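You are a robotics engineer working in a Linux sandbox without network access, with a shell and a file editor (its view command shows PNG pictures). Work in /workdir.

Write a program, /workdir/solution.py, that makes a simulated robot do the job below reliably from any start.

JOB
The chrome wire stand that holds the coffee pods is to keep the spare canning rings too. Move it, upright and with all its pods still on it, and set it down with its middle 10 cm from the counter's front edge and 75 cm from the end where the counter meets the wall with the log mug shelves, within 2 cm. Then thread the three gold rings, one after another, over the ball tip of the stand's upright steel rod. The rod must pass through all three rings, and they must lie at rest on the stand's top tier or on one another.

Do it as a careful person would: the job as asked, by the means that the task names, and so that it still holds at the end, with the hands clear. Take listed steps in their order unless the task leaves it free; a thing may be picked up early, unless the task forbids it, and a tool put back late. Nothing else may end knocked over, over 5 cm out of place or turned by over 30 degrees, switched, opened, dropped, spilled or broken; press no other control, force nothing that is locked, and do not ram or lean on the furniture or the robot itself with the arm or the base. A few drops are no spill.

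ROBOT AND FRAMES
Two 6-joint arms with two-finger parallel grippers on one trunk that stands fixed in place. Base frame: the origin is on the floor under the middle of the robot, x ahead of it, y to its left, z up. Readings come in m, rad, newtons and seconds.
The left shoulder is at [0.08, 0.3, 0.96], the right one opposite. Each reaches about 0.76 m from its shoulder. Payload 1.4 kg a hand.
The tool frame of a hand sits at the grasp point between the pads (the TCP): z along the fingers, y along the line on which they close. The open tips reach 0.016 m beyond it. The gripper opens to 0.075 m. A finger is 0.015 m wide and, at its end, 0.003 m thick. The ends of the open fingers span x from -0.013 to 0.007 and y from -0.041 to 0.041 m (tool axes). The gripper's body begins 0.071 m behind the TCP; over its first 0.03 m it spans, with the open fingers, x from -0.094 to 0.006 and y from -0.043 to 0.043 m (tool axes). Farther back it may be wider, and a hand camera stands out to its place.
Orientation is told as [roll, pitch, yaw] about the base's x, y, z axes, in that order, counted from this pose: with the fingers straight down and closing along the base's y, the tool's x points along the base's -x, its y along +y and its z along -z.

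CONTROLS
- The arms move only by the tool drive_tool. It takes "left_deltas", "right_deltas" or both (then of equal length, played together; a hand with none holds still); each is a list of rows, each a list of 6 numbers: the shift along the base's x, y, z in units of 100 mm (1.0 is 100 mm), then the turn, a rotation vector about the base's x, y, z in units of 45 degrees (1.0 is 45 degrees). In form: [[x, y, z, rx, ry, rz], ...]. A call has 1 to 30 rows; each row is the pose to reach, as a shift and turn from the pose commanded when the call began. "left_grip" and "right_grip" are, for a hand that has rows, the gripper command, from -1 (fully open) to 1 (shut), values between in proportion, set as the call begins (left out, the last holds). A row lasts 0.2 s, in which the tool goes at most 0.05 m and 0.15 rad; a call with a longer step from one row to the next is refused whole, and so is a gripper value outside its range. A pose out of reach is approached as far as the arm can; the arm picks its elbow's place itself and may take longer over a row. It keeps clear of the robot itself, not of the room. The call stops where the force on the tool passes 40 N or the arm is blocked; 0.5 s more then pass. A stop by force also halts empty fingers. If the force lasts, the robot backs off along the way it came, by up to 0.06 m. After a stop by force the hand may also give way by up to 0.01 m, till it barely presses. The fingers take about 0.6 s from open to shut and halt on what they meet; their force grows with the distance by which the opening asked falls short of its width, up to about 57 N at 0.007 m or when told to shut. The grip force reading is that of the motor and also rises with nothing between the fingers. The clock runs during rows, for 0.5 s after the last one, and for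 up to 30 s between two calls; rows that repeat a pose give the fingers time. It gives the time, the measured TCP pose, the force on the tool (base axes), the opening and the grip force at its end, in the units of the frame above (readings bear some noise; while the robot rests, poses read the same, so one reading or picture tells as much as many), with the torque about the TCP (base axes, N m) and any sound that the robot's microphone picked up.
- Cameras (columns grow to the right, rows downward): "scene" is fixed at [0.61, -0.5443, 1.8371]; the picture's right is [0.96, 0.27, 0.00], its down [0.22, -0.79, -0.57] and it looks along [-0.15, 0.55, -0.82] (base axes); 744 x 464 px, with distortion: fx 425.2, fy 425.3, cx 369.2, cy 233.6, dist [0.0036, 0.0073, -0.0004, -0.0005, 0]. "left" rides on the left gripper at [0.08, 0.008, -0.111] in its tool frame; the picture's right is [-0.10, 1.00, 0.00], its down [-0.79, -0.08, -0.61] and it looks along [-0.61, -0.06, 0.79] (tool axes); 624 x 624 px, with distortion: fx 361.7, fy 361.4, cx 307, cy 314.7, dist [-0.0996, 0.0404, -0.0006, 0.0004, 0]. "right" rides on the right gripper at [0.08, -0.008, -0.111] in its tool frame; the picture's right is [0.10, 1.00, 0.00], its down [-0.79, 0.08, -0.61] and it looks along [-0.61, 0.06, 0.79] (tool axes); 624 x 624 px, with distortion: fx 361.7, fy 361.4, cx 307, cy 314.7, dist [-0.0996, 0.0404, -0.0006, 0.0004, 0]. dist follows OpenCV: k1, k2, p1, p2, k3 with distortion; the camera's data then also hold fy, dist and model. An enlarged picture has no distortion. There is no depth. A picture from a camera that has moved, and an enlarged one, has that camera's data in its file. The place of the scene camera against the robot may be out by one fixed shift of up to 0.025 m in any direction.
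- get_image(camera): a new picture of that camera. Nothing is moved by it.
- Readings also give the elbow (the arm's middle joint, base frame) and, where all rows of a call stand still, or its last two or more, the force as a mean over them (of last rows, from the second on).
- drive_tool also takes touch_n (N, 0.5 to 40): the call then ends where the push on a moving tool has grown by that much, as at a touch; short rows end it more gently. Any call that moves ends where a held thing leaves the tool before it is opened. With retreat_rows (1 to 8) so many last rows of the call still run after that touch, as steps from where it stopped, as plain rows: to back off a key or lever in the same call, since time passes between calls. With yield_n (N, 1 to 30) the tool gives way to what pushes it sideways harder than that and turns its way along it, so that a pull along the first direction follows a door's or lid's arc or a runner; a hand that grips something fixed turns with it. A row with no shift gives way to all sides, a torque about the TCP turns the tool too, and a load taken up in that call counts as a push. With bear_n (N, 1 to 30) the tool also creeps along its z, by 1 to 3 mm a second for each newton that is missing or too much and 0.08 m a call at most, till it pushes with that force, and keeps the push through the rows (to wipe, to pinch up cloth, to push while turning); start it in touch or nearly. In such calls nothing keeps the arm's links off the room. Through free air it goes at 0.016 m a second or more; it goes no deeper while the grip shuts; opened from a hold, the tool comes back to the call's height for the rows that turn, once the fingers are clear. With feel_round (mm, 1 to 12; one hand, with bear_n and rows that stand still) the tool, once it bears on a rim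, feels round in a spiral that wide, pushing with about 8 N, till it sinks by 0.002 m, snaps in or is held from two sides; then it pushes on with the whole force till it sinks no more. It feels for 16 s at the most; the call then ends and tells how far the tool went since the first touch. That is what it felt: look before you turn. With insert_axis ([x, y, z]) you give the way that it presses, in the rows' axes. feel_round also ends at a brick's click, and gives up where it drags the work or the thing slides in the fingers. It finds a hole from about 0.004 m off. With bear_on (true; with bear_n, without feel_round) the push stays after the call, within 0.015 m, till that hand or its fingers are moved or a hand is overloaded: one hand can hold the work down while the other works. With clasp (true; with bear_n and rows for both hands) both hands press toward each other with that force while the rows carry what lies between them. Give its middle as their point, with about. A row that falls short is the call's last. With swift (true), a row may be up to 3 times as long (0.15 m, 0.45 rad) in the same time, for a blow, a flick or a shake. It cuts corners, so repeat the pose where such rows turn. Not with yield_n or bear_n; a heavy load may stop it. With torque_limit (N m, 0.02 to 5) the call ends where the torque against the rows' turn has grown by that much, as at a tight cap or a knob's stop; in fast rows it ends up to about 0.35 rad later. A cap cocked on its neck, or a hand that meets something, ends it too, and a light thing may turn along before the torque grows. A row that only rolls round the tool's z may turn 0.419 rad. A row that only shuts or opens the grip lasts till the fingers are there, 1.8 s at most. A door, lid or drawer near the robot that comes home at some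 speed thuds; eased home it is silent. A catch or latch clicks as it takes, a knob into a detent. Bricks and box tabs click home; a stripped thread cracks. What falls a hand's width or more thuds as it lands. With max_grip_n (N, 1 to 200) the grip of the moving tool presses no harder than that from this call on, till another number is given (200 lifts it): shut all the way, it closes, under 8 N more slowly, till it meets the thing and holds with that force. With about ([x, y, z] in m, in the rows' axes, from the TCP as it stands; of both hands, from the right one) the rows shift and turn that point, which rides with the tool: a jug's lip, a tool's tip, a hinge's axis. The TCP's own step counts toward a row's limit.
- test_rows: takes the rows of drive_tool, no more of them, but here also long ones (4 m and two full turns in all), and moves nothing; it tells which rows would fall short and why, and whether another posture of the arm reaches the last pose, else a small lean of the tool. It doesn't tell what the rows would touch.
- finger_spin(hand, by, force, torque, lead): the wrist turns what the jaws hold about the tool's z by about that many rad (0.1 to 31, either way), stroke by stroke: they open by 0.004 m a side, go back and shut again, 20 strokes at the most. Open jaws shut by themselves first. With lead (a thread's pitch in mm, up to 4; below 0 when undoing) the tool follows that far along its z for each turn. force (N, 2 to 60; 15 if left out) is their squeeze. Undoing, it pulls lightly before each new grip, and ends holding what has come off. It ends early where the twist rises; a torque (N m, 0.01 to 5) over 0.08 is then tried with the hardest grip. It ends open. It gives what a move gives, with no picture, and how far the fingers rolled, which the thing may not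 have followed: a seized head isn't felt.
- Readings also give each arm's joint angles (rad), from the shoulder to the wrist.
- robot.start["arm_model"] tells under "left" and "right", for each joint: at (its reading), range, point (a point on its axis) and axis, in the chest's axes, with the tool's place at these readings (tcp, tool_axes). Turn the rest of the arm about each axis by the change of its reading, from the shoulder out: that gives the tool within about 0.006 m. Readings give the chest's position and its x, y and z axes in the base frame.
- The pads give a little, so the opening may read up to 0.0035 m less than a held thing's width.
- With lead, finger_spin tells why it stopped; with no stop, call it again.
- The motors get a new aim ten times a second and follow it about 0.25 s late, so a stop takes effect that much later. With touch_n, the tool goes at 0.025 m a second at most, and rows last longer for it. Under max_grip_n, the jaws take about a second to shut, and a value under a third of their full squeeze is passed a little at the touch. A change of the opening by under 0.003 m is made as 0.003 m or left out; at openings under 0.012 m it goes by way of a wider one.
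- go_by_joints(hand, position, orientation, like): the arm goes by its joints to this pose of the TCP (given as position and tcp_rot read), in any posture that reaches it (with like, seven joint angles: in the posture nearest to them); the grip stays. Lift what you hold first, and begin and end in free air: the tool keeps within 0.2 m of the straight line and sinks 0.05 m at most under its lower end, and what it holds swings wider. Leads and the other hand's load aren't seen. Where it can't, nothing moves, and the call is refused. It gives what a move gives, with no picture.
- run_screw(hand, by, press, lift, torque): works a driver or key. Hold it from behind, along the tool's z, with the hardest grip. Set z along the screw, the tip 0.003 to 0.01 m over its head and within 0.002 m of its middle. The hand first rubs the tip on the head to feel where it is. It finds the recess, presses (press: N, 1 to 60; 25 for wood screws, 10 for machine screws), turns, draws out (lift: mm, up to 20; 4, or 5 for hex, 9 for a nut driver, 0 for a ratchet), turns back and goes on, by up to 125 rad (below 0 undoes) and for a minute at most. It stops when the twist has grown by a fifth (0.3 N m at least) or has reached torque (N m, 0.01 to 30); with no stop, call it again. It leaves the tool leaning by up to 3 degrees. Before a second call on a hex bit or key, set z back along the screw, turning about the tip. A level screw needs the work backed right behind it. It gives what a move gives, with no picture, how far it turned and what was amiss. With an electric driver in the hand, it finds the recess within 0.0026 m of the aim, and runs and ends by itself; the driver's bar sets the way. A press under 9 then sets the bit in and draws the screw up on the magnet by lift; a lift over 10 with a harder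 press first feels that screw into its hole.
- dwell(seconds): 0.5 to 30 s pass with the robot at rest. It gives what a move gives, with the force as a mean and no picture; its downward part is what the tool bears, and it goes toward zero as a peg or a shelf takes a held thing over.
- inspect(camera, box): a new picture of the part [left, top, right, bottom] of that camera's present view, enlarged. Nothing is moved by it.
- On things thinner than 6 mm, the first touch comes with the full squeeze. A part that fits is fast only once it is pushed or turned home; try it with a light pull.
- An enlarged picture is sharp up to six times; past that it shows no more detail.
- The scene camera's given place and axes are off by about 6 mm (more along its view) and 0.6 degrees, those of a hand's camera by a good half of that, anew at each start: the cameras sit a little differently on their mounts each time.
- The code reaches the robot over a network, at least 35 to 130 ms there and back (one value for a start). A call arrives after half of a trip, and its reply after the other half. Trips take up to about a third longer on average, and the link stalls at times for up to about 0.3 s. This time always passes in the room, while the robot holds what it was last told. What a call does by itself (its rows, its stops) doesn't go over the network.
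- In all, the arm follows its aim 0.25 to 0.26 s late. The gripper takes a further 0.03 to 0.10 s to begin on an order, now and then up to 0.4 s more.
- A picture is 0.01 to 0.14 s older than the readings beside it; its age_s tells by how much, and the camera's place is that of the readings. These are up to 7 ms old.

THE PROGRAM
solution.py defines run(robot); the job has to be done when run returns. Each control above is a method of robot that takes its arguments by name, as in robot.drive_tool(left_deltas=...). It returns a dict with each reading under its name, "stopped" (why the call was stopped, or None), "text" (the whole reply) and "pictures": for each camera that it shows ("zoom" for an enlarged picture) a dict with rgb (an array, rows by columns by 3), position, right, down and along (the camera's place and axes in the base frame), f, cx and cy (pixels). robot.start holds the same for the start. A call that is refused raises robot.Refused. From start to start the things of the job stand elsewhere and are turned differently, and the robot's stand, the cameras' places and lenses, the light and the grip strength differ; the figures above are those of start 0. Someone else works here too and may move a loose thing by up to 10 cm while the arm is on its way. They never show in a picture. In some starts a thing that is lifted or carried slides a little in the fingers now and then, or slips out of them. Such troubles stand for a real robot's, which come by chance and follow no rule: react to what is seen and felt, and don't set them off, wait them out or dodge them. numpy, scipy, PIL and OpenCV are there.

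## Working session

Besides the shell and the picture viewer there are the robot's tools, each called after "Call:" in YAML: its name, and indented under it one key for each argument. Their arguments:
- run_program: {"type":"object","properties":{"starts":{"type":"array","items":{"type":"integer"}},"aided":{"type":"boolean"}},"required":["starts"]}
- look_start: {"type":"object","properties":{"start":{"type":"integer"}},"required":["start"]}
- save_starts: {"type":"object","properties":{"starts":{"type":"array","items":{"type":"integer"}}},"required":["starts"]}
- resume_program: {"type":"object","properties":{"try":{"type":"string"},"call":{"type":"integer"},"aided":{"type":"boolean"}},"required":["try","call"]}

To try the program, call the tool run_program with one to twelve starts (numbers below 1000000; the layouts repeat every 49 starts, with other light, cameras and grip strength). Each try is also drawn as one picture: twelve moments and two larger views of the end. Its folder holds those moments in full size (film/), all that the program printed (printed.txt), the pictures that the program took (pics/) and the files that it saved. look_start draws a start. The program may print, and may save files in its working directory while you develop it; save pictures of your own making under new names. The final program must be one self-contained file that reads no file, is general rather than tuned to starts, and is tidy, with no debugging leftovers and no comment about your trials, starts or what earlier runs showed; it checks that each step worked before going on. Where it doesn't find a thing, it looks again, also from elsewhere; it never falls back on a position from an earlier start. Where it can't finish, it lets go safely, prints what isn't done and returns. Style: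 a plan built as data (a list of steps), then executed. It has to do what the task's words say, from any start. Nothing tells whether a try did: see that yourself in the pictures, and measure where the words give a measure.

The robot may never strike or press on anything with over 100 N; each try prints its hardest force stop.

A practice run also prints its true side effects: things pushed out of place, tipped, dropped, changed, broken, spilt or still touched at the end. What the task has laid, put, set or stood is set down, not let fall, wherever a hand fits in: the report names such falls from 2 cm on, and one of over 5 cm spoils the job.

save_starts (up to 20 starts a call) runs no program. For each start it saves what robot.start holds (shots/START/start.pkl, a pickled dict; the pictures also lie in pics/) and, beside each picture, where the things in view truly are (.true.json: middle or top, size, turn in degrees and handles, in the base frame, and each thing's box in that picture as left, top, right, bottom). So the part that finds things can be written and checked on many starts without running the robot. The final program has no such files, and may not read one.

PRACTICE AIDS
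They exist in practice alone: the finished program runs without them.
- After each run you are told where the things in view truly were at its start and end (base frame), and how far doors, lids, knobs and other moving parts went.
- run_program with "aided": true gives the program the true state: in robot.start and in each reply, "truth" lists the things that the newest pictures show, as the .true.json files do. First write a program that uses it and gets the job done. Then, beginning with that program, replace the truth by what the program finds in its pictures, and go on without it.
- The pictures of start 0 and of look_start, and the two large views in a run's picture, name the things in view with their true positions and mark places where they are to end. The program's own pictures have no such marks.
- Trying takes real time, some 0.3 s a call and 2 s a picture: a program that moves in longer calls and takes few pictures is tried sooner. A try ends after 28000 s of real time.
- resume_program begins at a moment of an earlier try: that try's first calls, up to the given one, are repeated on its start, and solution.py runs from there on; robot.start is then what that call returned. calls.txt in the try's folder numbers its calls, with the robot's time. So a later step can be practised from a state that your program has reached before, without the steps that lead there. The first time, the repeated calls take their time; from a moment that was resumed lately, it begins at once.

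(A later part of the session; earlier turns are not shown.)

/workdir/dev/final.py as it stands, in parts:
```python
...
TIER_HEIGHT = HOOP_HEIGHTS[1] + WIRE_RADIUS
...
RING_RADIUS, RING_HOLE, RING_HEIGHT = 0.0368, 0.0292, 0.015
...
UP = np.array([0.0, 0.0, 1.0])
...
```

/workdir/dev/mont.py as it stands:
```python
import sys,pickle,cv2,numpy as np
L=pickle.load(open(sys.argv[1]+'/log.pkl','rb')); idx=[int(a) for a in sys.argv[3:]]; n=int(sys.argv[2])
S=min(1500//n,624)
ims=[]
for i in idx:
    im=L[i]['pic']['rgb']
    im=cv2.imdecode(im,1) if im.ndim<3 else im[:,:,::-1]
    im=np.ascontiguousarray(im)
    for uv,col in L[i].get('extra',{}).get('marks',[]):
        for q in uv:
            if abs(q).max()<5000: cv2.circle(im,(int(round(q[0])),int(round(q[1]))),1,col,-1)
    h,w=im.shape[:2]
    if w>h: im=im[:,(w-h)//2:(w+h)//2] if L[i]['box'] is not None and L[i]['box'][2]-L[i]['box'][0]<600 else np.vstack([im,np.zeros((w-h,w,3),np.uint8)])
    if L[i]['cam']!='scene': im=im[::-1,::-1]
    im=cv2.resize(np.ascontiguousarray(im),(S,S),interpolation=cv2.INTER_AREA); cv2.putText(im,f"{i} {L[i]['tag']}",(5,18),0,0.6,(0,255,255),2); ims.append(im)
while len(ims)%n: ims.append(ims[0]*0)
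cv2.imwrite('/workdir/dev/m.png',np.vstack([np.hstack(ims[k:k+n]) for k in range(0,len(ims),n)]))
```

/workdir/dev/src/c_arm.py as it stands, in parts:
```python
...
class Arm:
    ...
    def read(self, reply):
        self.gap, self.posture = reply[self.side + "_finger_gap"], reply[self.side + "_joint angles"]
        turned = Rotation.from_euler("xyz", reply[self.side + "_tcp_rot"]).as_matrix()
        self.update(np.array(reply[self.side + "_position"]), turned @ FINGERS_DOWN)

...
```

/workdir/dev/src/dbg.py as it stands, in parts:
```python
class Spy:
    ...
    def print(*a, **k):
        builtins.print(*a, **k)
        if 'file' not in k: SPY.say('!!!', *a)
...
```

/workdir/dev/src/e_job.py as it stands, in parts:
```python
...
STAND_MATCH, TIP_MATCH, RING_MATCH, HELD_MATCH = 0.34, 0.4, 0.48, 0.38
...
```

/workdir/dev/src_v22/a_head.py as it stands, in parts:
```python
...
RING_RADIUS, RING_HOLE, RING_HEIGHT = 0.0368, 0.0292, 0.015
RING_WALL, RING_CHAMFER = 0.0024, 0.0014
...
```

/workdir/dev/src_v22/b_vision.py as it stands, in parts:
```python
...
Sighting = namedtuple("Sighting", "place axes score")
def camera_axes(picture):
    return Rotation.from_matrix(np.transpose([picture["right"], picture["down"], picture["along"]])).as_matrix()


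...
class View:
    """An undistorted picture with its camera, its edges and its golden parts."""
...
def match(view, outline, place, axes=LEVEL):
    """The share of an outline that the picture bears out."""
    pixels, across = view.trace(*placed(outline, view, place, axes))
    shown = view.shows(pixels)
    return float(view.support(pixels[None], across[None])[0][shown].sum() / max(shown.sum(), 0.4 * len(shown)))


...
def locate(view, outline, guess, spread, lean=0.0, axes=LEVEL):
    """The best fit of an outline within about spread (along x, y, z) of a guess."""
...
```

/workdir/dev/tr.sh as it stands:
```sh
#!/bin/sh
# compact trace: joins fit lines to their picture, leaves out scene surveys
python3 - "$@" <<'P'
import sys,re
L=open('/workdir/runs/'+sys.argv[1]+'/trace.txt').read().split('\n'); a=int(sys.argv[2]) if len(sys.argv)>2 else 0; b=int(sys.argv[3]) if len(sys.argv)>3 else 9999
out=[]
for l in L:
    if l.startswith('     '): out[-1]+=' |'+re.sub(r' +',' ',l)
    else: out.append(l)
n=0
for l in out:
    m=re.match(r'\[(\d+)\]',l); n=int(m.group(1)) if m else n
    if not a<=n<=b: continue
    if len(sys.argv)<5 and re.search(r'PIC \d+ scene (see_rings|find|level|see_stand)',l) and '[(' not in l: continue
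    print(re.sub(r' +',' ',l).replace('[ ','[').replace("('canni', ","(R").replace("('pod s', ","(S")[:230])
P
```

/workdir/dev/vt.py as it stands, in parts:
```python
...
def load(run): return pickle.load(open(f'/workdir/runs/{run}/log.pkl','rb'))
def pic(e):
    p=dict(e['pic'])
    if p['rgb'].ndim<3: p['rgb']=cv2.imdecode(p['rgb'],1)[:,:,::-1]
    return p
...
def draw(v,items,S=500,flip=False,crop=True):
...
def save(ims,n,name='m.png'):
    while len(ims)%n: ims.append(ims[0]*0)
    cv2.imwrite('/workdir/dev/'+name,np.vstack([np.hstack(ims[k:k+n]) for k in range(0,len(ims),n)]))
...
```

```bash
cd /workdir; dev/tr.sh 030_start35 33 125 | grep -E " j |held_stand|lower|release" | cut -c1-150
```

```text
[34] j carry_stand [669 381 1125] t91 g6.8 m25
[35] j carry_stand [669 381 1127] t90 g6.8 m43
[36] j carry_stand [668 381 1129] t89 g6.8 m60
[37] j carry_stand [669 381 1138] t90 g6.8 m70
[38] j carry_stand [670 382 1152] t91 g6.8 m75
[39] PIC 21 scene see_held_stand<carry_stand [(S[0.667, 0.378, 1.062], 2)] | stand 0.53 [656 377 940] d[1 -8 4] lean[2.2 0.3] err[-7 -1 3]
[40] j carry_stand [666 381 1149] t92 g6.8 m71
[41] j carry_stand [652 362 1148] t92 g6.8 m71
[42] j carry_stand [638 344 1150] t92 g6.8 m69
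[43] j carry_stand [623 325 1150] t92 g6.8 m68
[44] j carry_stand [609 306 1151] t92 g6.8 m67
[45] j carry_stand [595 288 1152] t92 g6.8 m65
[46] PIC 22 scene see_held_stand<carry_stand [(S[0.593, 0.288, 1.063], 1)] | stand 0.56 [585 287 940] d[2 5 0] lean[0.5 0.2] err[-7 -1 2]
[47] j carry_stand [594 288 1151] t92 g6.8 m61
[48] j carry_stand [595 259 1154] t92 g6.8 m57
[49] j carry_stand [595 231 1153] t92 g6.8 m57
[50] j carry_stand [595 204 1151] t92 g6.8 m60
[51] j carry_stand [594 175 1152] t92 g6.8 m59
[52] j carry_stand [595 148 1151] t92 g6.8 m60
[53] j carry_stand [595 120 1152] t93 g6.8 m59
[54] j carry_stand [595 93 1151] t92 g6.8 m61
[55] j carry_stand [596 64 1154] t93 g6.8 m59
[56] j carry_stand [595 37 1155] t93 g6.8 m59
[57] j carry_stand [595 9 1155] t93 g6.8 m60
[58] j carry_stand [595 -20 1154] t93 g6.8 m62
[59] j carry_stand [596 -47 1156] t93 g6.8 m61
[60] PIC 23 scene see_held_stand<carry_stand [(S[0.596, -0.044, 1.064], 1)] | stand 0.57 [591 -43 942] d[5 5 -2] lean[-0.2 -0.9] err[-5 -1 3]
[61] j carry_stand [597 -46 1155] t93 g6.8 m63
[62] j carry_stand [598 -69 1158] t93 g6.8 m62
[63] j carry_stand [596 -96 1157] t93 g6.8 m63
[64] j carry_stand [598 -108 1157] t93 g6.8 m63
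[65] j carry_stand [598 -120 1156] t93 g6.8 m64
[66] j carry_stand [598 -133 1157] t93 g6.8 m63
[67] j carry_stand [598 -146 1157] t93 g6.8 m64
[68] PIC 24 scene see_held_stand<place_stand [(S[0.598, -0.145, 1.063], 0)] | stand 0.58 [593 -145 941] d[1 1 -2] lean[0.4 -0.2] err[-4 -1 3]
[69] j lower_stand [599 -147 1140] t92 g6.8 m84
[70] j lower_stand [599 -148 1132] t92 g6.8 m82
[71] j lower_stand [598 -147 1130] t93 g6.8 m75
[72] t=65.6 lower_stand l n=8 [595 -147 1127] t95 y-35 g6.8 F[8 -8 2] m3/1 
[73] PIC 25 scene see_held_stand<place_stand [(S[0.595, -0.145, 1.035], 0)] | stand 0.57 [592 -145 913] d[-4 5 2] lean[-0.1 -0.1] err[-4 0 3]
[74] t=68.0 release_stand l n=3 [596 -146 1126] t95 y-35 g75.1 F[-1 0 -1] m3/1 
[95] j carry_stand [581 -150 1139] t89 g7.1 m26
[96] j carry_stand [581 -150 1140] t89 g7.1 m47
[97] j carry_stand [581 -149 1146] t88 g7.1 m64
[98] j carry_stand [582 -150 1161] t89 g7.1 m71
[99] PIC 38 scene see_held_stand<carry_stand [(S[0.596, -0.145, 1.056], 1)] | stand 0.43 [590 -145 932] d[22 1 -2] lean[1.1 -0.3] err[-4 -1 1]
[100] j carry_stand [579 -150 1168] t90 g7.1 m63
[101] j carry_stand [578 -161 1168] t90 g7.1 m64
[102] j carry_stand [576 -172 1168] t90 g7.1 m66
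[103] PIC 39 scene see_held_stand<carry_stand [(S[0.591, -0.169, 1.062], 1)] | stand 0.46 [589 -171 940] d[-1 0 1] lean[-0.8 0.4] err[-4 -1 3]
[104] j carry_stand [577 -175 1168] t90 g7.1 m60
[105] j carry_stand [584 -200 1168] t90 g7.1 m60
[106] PIC 40 scene see_held_stand<place_stand [(S[0.598, -0.196, 1.064], 1)] | stand 0.47 [593 -197 943] d[0 -1 4] lean[-0.4 -0.5] err[-6 -2 4]
[107] j lower_stand [584 -198 1164] t91 g7.1 m51
[108] j lower_stand [584 -199 1155] t90 g7.1 m53
[109] j lower_stand [585 -198 1148] t91 g7.1 m52
[110] j lower_stand [584 -198 1141] t91 g7.1 m52
[111] t=105.3 lower_stand r n=9 [584 -199 1137] t92 y17 g7.1 F[3 1 2] m12/2 
[112] PIC 41 scene see_held_stand<place_stand [(S[0.6, -0.195, 1.037], 1)] | stand 0.51 [597 -194 914] d[-4 1 0] lean[-0.9 -0.9] err[-5 -1 2]
[113] t=107.3 release_stand r n=3 [583 -199 1133] t92 y17 g75.1 F[1 0 0] m8/1 
```

```bash
cd /workdir; python3 dev/mont.py runs/030_start35 3 88 90 116
```

```text
(no output)
```

View /workdir/dev/m.png

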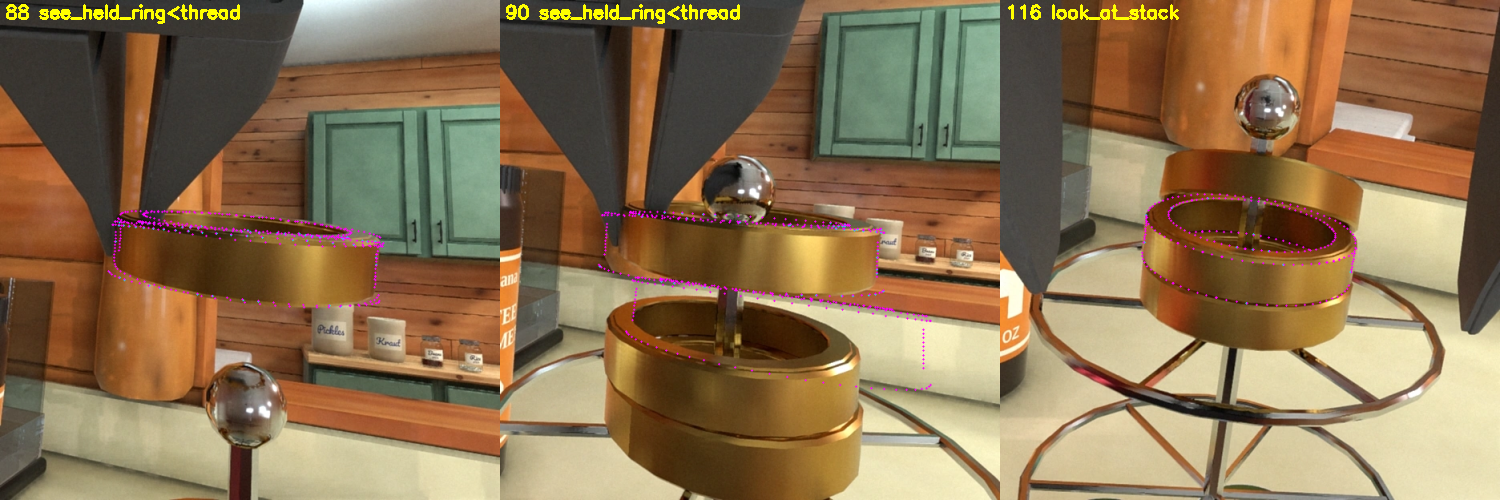

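```bash
cd /workdir/dev; cat > t34.py <<'E'
import pickle,glob,cv2,numpy as np,sys
exec(open('src/a_head.py').read()+open('src/b_vision.py').read())
np.set_printoptions(precision=0,suppress=True,linewidth=200)
seqs=[]
for f in sorted(glob.glob('/workdir/runs/*/log.pkl')):
    run=f.split('/')[-2]
    if int(run[:3])<13: continue
    L=pickle.load(open(f,'rb'))
    for i,e in enumerate(L):
        if not e.get('tag','').startswith('see_held_ring') or not e['extra']['fits']: continue
        st=L[0]['state']; h=e['cam']; p0=L[0]['pics'][h]
        A=Rotation.from_euler('xyz',st[h+'_tcp_rot']).as_matrix()@np.diag([-1.,1,-1])
        ceye,cax=A.T@(np.array(p0['position'])-st[h+'_position']),A.T@camera_axes(p0)
        eye,ax=e['extra']['pose']; H=ax@cax.T; tcp=eye-H@ceye
        name,guess,spread,lean,axes,res=e['extra']['fits'][0]
        item=dict(run=run,i=i,pic=e['pic'],pose=(eye,ax),H=H,tcp=tcp,guess=(guess,axes),truth=[o for o in e['truth'] or [] if o['name']=='canning ring'],gap=e['state'][h+'_finger_gap'])
        if e['tag'].endswith('take_ring'): seqs.append([])
        if seqs: seqs[-1].append(item)
pickle.dump(seqs,open('heldset.pkl','wb')); print(len(seqs),sum(map(len,seqs)))
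E
python3 t34.py; cat > t35.py <<'E'
import pickle,glob,cv2,numpy as np,sys
exec(open('src/a_head.py').read()+open('src/b_vision.py').read())
np.set_printoptions(precision=0,suppress=True,linewidth=200)
seqs=pickle.load(open('heldset.pkl','rb')); HELD_MATCH=0.38
def V(o):
    p=dict(o['pic']); p['rgb']=cv2.imdecode(p['rgb'],1)[:,:,::-1]; return View(p,*o['pose'])
def pinch(s,tcp):
    x,y,z=(tcp-s.place)@s.axes; return np.hypot(np.hypot(x,y)-RING_RADIUS+RING_WALL/2,z)
mode=sys.argv[1]
for q in seqs:
    out=[]; held=None
    for o in q:
        v=V(o); H,tcp=o['H'],o['tcp']
        g=Sighting(*o['guess'],0) if held is None else Sighting(tcp+H@held.place,H@held.axes,0)
        m=match(v,ring_outline,g.place,g.axes); seen=g._replace(score=m if mode=='keep' else 0); lv='-'
        for k,(spread,lean) in enumerate(((0.004,0.06),(0.008,0.25),(0.02,0.3))):
            if seen.score>1.5*HELD_MATCH and (k or held is not None): break
            w=locate(v,ring_outline,g.place,np.full(3,spread),lean,g.axes)
            if w.score>seen.score+0.08 and (mode=='old' or pinch(w,tcp)<0.015): seen=w; lv=k
        new=Sighting((seen.place-tcp)@H,H.T@seen.axes,seen.score)
        T=min(o['truth'],key=lambda t:np.linalg.norm(t['centre']-seen.place)) if o['truth'] else dict(tilt=-1)
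        tilt=np.degrees(np.arccos(min(1,abs(seen.axes[2,2]))))
        out.append(f"{m:.2f}>{seen.score:.2f}L{lv} "+(f"{new.place*1000}" if held is None else f"d{np.linalg.norm(new.place-held.place)*1000:.0f}")+f" p{pinch(seen,tcp)*1000:.0f} t{tilt-T['tilt']:+.0f}")
        held=new
    print(q[0]['run'][:3]+q[0]['run'][9:],q[0]['i'],' | '.join(out),flush=True)
E
(OMP_NUM_THREADS=1 python3 t35.py keep > o1.txt & OMP_NUM_THREADS=1 python3 t35.py old > o2.txt; wait); cat o1.txt | cut -c1-200
```

```text
67 246
01314 39 0.25>0.64L0 [ 2. 36.  7.] p7 t-1 | 0.67>0.67L- d0 p7 t-0 | 0.50>0.50L- d0 p7 t+0 | 0.50>0.50L- d0 p7 t-0
01314 57 0.39>0.71L0 [  3. -32.   7.] p8 t+0 | 0.71>0.71L- d0 p8 t-0 | 0.60>0.60L- d0 p8 t+0 | 0.61>0.61L- d0 p8 t-0 | 0.56>0.56L- d0 p8 t+0
01314 76 0.22>0.63L0 [  3. -31.  10.] p10 t+1 | 0.62>0.62L- d0 p10 t-0 | 0.57>0.57L- d0 p10 t+0 | 0.50>0.50L- d0 p10 t-0
01317 39 0.40>0.70L0 [  0. -36.  10.] p9 t+0 | 0.70>0.70L- d0 p9 t+0 | 0.60>0.60L- d0 p9 t-1 | 0.53>0.53L- d0 p9 t-2
01317 55 0.35>0.73L0 [ 1. 32.  5.] p6 t+1 | 0.70>0.70L- d0 p6 t+1 | 0.49>0.49L- d0 p6 t+1 | 0.47>0.57L0 d1 p7 t-0 | 0.50>0.50L- d0 p7 t-3
01317 71 0.13>0.64L0 [ -3. -32.  11.] p7 t-0 | 0.68>0.68L- d0 p7 t-1
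01317 79 0.30>0.70L0 [  1. -35.   7.] p7 t-0 | 0.70>0.70L- d0 p7 t-0 | 0.58>0.58L- d0 p7 t-1 | 0.45>0.45L- d0 p7 t-0
01322 39 0.30>0.70L0 [ -2. -34.  13.] p8 t+0 | 0.72>0.72L- d0 p8 t-0 | 0.56>0.56L- d0 p8 t-0 | 0.44>0.44L- d0 p8 t-1
01322 87 0.19>0.66L0 [ -1. -34.  16.] p9 t-0 | 0.53>0.70L0 d1 p10 t-0 | 0.58>0.58L- d0 p10 t-0 | 0.59>0.59L- d0 p10 t-0 | 0.53>0.53L- d0 p10 t+0
01322 128 0.35>0.70L0 [ 0. 34. 13.] p10 t+0 | 0.70>0.70L- d0 p10 t+1 | 0.55>0.55L- d0 p10 t+1 | 0.52>0.52L- d0 p10 t+1 | 0.50>0.50L- d0 p10 t+0
01333 41 0.35>0.69L0 [  5. -35.  11.] p12 t-0 | 0.66>0.66L- d0 p12 t-0 | 0.58>0.58L- d0 p12 t+0 | 0.53>0.53L- d0 p12 t+1
01333 59 0.02>0.31L0 [-4. 36.  4.] p4 t+5
01333 79 0.02>0.70L0 [ 6. 32. 12.] p13 t+2 | 0.67>0.67L- d0 p13 t-5
01610 38 0.34>0.70L0 [  6. -31.   7.] p11 t+0 | 0.65>0.65L- d0 p11 t+1 | 0.38>0.58L0 d1 p11 t-1 | 0.46>0.46L- d0 p11 t-0
01610 55 0.20>0.66L0 [ 7. 36.  6.] p10 t-0 | 0.68>0.68L- d0 p10 t-0 | 0.52>0.52L- d0 p10 t-0 | 0.50>0.50L- d0 p10 t-0 | 0.45>0.45L- d0 p10 t+0
01610 73 0.32>0.63L1 [  7. -31.   7.] p11 t+0
01610 82 0.29>0.71L0 [  6. -32.   8.] p11 t-0 | 0.64>0.64L- d0 p11 t-0 | 0.60>0.60L- d0 p11 t+0 | 0.61>0.61L- d0 p11 t-0 | 0.48>0.48L- d0 p11 t-1
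01622 46 0.58>0.71L0 [ -2. -33.  13.] p8 t+0 | 0.69>0.69L- d0 p8 t-0 | 0.63>0.63L- d0 p8 t+0 | 0.51>0.51L- d0 p8 t-1
01622 63 0.11>0.60L0 [  3. -33.   9.] p8 t+1
01622 73 0.40>0.61L0 [  3. -33.   9.] p8 t+1
01622 83 0.48>0.61L0 [  4. -33.   8.] p8 t+1
01622 94 0.24>0.66L0 [  0. -34.   9.] p6 t-0
01622 104 0.54>0.54L- [ -1. -32.  11.] p7 t+1
01622 115 0.27>0.65L0 [  3. -33.   7.] p7 t+2
01622 125 0.35>0.64L0 [  3. -33.  10.] p8 t-1
01627 54 0.28>0.67L0 [ 4. 35.  8.] p9 t+0 | 0.16>0.72L0 d3 p10 t+0 | 0.62>0.62L- d0 p10 t+0 | 0.55>0.55L- d0 p10 t-0
01627 73 0.19>0.71L0 [  4. -32.   8.] p10 t+0 | 0.68>0.68L- d0 p10 t+0 | 0.62>0.62L- d0 p10 t-1 | 0.52>0.52L- d0 p10 t-0
01627 90 0.27>0.66L0 [  5. -36.  11.] p12 t-0 | 0.64>0.64L- d0 p12 t+1
01627 100 0.33>0.74L0 [  4. -33.   7.] p9 t+0 | 0.70>0.70L- d0 p9 t+0 | 0.64>0.64L- d0 p9 t-1 | 0.48>0.48L- d0 p9 t-1
0163 55 0.35>0.67L0 [-5. 32. 12.] p6 t-0 | 0.68>0.68L- d0 p6 t+1 | 0.54>0.54L- d0 p6 t+0 | 0.50>0.50L- d0 p6 t+0
01633 93 0.26>0.70L0 [  5. -35.  11.] p12 t+1 | 0.64>0.64L- d0 p12 t+0 | 0.58>0.58L- d0 p12 t+0 | 0.45>0.58L0 d0 p12 t-0
01633 120 0.21>0.66L0 [ 5. 31. 11.] p12 t-0 | 0.65>0.65L- d0 p12 t-0 | 0.52>0.52L- d0 p12 t-0 | 0.50>0.50L- d0 p12 t-0
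01633 136 0.42>0.66L0 [  7. -36.   9.] p11 t+1 | 0.68>0.68L- d0 p11 t-0 | 0.58>0.58L- d0 p11 t-0 | 0.48>0.57L0 d1 p12 t-1
0169 61 0.40>0.68L0 [ -1. -35.  14.] p9 t-0 | 0.65>0.65L- d0 p9 t-0 | 0.64>0.64L- d0 p9 t+0 | 0.55>0.55L- d0 p9 t-1
0169 77 0.53>0.70L0 [-0. 34. 13.] p9 t-0 | 0.70>0.70L- d0 p9 t+1 | 0.59>0.59L- d0 p9 t+0 | 0.55>0.55L- d0 p9 t-0
0169 92 0.31>0.64L0 [  0. -33.  12.] p9 t+0 | 0.66>0.66L- d0 p9 t+1 | 0.64>0.64L- d0 p9 t+0 | 0.57>0.57L- d0 p9 t+0
02222 45 0.43>0.73L0 [ -3. -34.  14.] p9 t+0 | 0.69>0.69L- d0 p9 t+0 | 0.67>0.67L- d0 p9 t-0 | 0.50>0.50L- d0 p9 t-1
02222 62 0.21>0.61L0 [  3. -33.  10.] p8 t+1 | 0.58>0.58L- d0 p8 t+5 | 0.60>0.60L- d0 p8 t-6 | 0.54>0.54L- d0 p8 t+2
02222 78 0.53>0.72L0 [-1. 34. 12.] p8 t+0 | 0.69>0.69L- d0 p8 t-1 | 0.56>0.56L- d0 p8 t+0 | 0.58>0.58L- d0 p8 t+1 | 0.52>0.52L- d0 p8 t+0
0223 37 0.30>0.68L0 [-6. 31. 14.] p7 t+0 | 0.69>0.69L- d0 p7 t+1 | 0.55>0.55L- d0 p7 t+0 | 0.54>0.54L- d0 p7 t-0
0223 53 0.38>0.60L0 [  1. -35.   9.] p8 t+0 | 0.53>0.53L- d0 p8 t+4 | 0.56>0.56L- d0 p8 t-4 | 0.60>0.60L- d0 p8 t+1
0223 68 0.28>0.68L0 [  3. -34.   8.] p9 t+0 | 0.71>0.71L- d0 p9 t+0
0223 77 0.13>0.70L0 [ -5. -36.  11.] p6 t+0 | 0.68>0.68L- d0 p6 t-0 | 0.61>0.61L- d0 p6 t-1 | 0.49>0.49L- d0 p6 t+0
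02233 103 0.20>0.67L0 [  5. -35.  11.] p12 t+0 | 0.65>0.65L- d0 p12 t+0 | 0.58>0.58L- d0 p12 t-1 | 0.51>0.51L- d0 p12 t+0
02233 121 0.27>0.65L0 [ 5. 31. 11.] p12 t+1 | 0.65>0.65L- d0 p12 t-0 | 0.52>0.52L- d0 p12 t-0 | 0.52>0.52L- d0 p12 t-1
02233 140 0.12>0.66L0 [  5. -36.  12.] p12 t+1 | 0.68>0.68L- d0 p12 t-0 | 0.62>0.62L- d0 p12 t-1 | 0.56>0.56L- d0 p12 t-1
02628 45 0.42>0.68L0 [ -2. -35.  13.] p9 t-0 | 0.68>0.68L- d0 p9 t-0 | 0.63>0.63L- d0 p9 t-0 | 0.63>0.63L- d0 p9 t-0 | 0.56>0.56L- d0 p9 t-0
02628 66 0.48>0.69L0 [-2. 32. 11.] p7 t-0 | 0.69>0.69L- d0 p7 t-0 | 0.55>0.55L- d0 p7 t-0 | 0.54>0.54L- d0 p7 t+0 | 0.51>0.51L- d0 p7 t+0
02628 86 0.35>0.64L0 [ -1. -35.  11.] p7 t+1 | 0.67>0.67L- d0 p7 t-1 | 0.62>0.62L- d0 p7 t-0 | 0.52>0.52L- d0 p7 t-1
02631 127 0.25>0.70L0 [-4. 35. 10.] p5 t+1 | 0.68>0.68L- d0 p5 t+1 | 0.56>0.56L- d0 p5 t+0 | 0.54>0.54L- d0 p5 t-0 | 0.49>0.49L- d0 p5 t+1
02631 155 0.28>0.72L0 [  2. -34.  10.] p10 t-1 | 0.74>0.74L- d0 p10 t+0 | 0.21>0.63L0 d2 p10 t+0 | 0.62>0.62L- d0 p10 t+1 | 0.52>0.63L0 d1 p10 t+0
02631 174 0.35>0.64L0 [ -4. -34.  10.] p6 t+1 | 0.58>0.58L- d0 p6 t-0 | 0.48>0.61L0 d3 p7 t-1 | 0.50>0.50L- d0 p7 t-1
02633 87 0.26>0.73L0 [  5. -35.  11.] p12 t+0 | 0.66>0.66L- d0 p12 t+1 | 0.58>0.58L- d0 p12 t-0 | 0.45>0.57L0 d0 p12 t+0
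02633 105 0.10>0.66L0 [ 5. 32. 12.] p12 t-0 | 0.63>0.63L- d0 p12 t-1 | 0.56>0.56L- d0 p12 t-0 | 0.51>0.51L- d0 p12 t-0
02633 123 0.28>0.66L0 [  5. -36.  11.] p12 t-0 | 0.66>0.66L- d0 p12 t-0 | 0.59>0.59L- d0 p12 t-0 | 0.53>0.53L- d0 p12 t-1
03021 37 0.31>0.73L0 [  2. -33.   8.] p8 t+0 | 0.69>0.69L- d0 p8 t+0 | 0.31>0.66L0 d1 p8 t-0 | 0.60>0.60L- d0 p8 t-0
03021 55 0.31>0.66L0 [ 2. 33.  7.] p7 t+0 | 0.66>0.66L- d0 p7 t+0 | 0.50>0.50L- d0 p7 t-0 | 0.47>0.47L- d0 p7 t+0
03021 73 0.37>0.68L0 [  2. -34.   7.] p7 t-0 | 0.71>0.71L- d0 p7 t+1 | 0.27>0.61L0 d2 p8 t-1 | 0.49>0.49L- d0 p8 t-1
03031 38 0.24>0.71L0 [-4. 35. 11.] p5 t-0 | 0.66>0.66L- d0 p5 t-0 | 0.51>0.51L- d0 p5 t+0 | 0.53>0.53L- d0 p5 t-0 | 0.47>0.47L- d0 p5 t+1
03031 67 0.35>0.66L0 [ -2. -34.  12.] p7 t-0 | 0.66>0.66L- d0 p7 t-0 | 0.58>0.58L- d0 p7 t-0 | 0.53>0.53L- d0 p7 t-0
03031 84 0.08>0.64L0 [ -3. -34.   9.] p6 t-0 | 0.63>0.63L- d0 p6 t-0 | 0.58>0.58L- d0 p6 t-1 | 0.58>0.58L- d0 p6 t-0 | 0.44>0.54L0 d2 p6 t+1
03033 56 0.30>0.71L0 [  5. -35.  11.] p12 t+1 | 0.65>0.65L- d0 p12 t+1 | 0.57>0.65L0 d1 p12 t-1 | 0.52>0.52L- d0 p12 t+0
03033 74 0.17>0.66L0 [ 5. 31. 11.] p12 t+1 | 0.66>0.66L- d0 p12 t-0 | 0.56>0.56L- d0 p12 t+0 | 0.52>0.52L- d0 p12 t-0
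03033 92 0.23>0.67L0 [  6. -36.  11.] p12 t-0 | 0.66>0.66L- d0 p12 t-0 | 0.60>0.60L- d0 p12 t-1 | 0.57>0.57L- d0 p12 t-1
03035 53 0.33>0.68L0 [  5. -35.   8.] p10 t+1 | 0.66>0.66L- d0 p10 t+0 | 0.58>0.58L- d0 p10 t-0 | 0.47>0.47L- d0 p10 t-1
03035 69 0.30>0.68L0 [ 5. 32.  8.] p11 t+0 | 0.68>0.68L- d0 p11 t+0 | 0.53>0.53L- d0 p11 t+0 | 0.57>0.57L- d0 p11 t+1
03035 85 0.34>0.67L0 [  7. -35.   6.] p9 t-0 | 0.67>0.67L- d0 p9 t-0 | 0.53>0.53L- d0 p9 t+0 | 0.51>0.51L- d0 p9 t-1
```

```bash
cd /workdir/dev; cat > t36.py <<'E'
from vt import *
L=load('030_start35'); ims=[]
for i in (93,116):
    e=L[i]; v=View(pic(e),*e['extra']['pose']); base=np.array([.598,-.194,.91]) if i==93 else np.array([.598,-.193,.91])
    for n in (2,1):
        seat=base+(TIER_HEIGHT+(n+.5)*RING_HEIGHT)*UP
        for ln in (0.15,0.5):
            s=locate(v,ring_outline,seat,np.array([.025,.025,.008]),ln); print(i,n,ln,round(s.score,2),(s.place-seat)*1000,lean(s)); ims.append(draw(v,[(ring_outline,s)],370))
save(ims,4)
E
python3 t36.py
```

```text
93 2 0.15 0.45 [-3.  -8.1 -2. ] [2.  4.6]
93 2 0.5 0.72 [26.7  8.1 -7.9] [23.1  4. ]
93 1 0.15 0.47 [-0.9 -5.  -4.4] [1.8 2.9]
93 1 0.5 0.47 [ 10.    7.9 -20.7] [8.1 9.5]
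116 2 0.15 0.68 [  4.4   0.4 -14.3] [ 0.  -0.1]
116 2 0.5 0.68 [  4.4   0.4 -14.3] [ 0.  -0.1]
116 1 0.15 0.68 [4.5 0.4 0.7] [ 0.  -0.1]
116 1 0.5 0.68 [4.5 0.4 0.7] [ 0.  -0.1]
```

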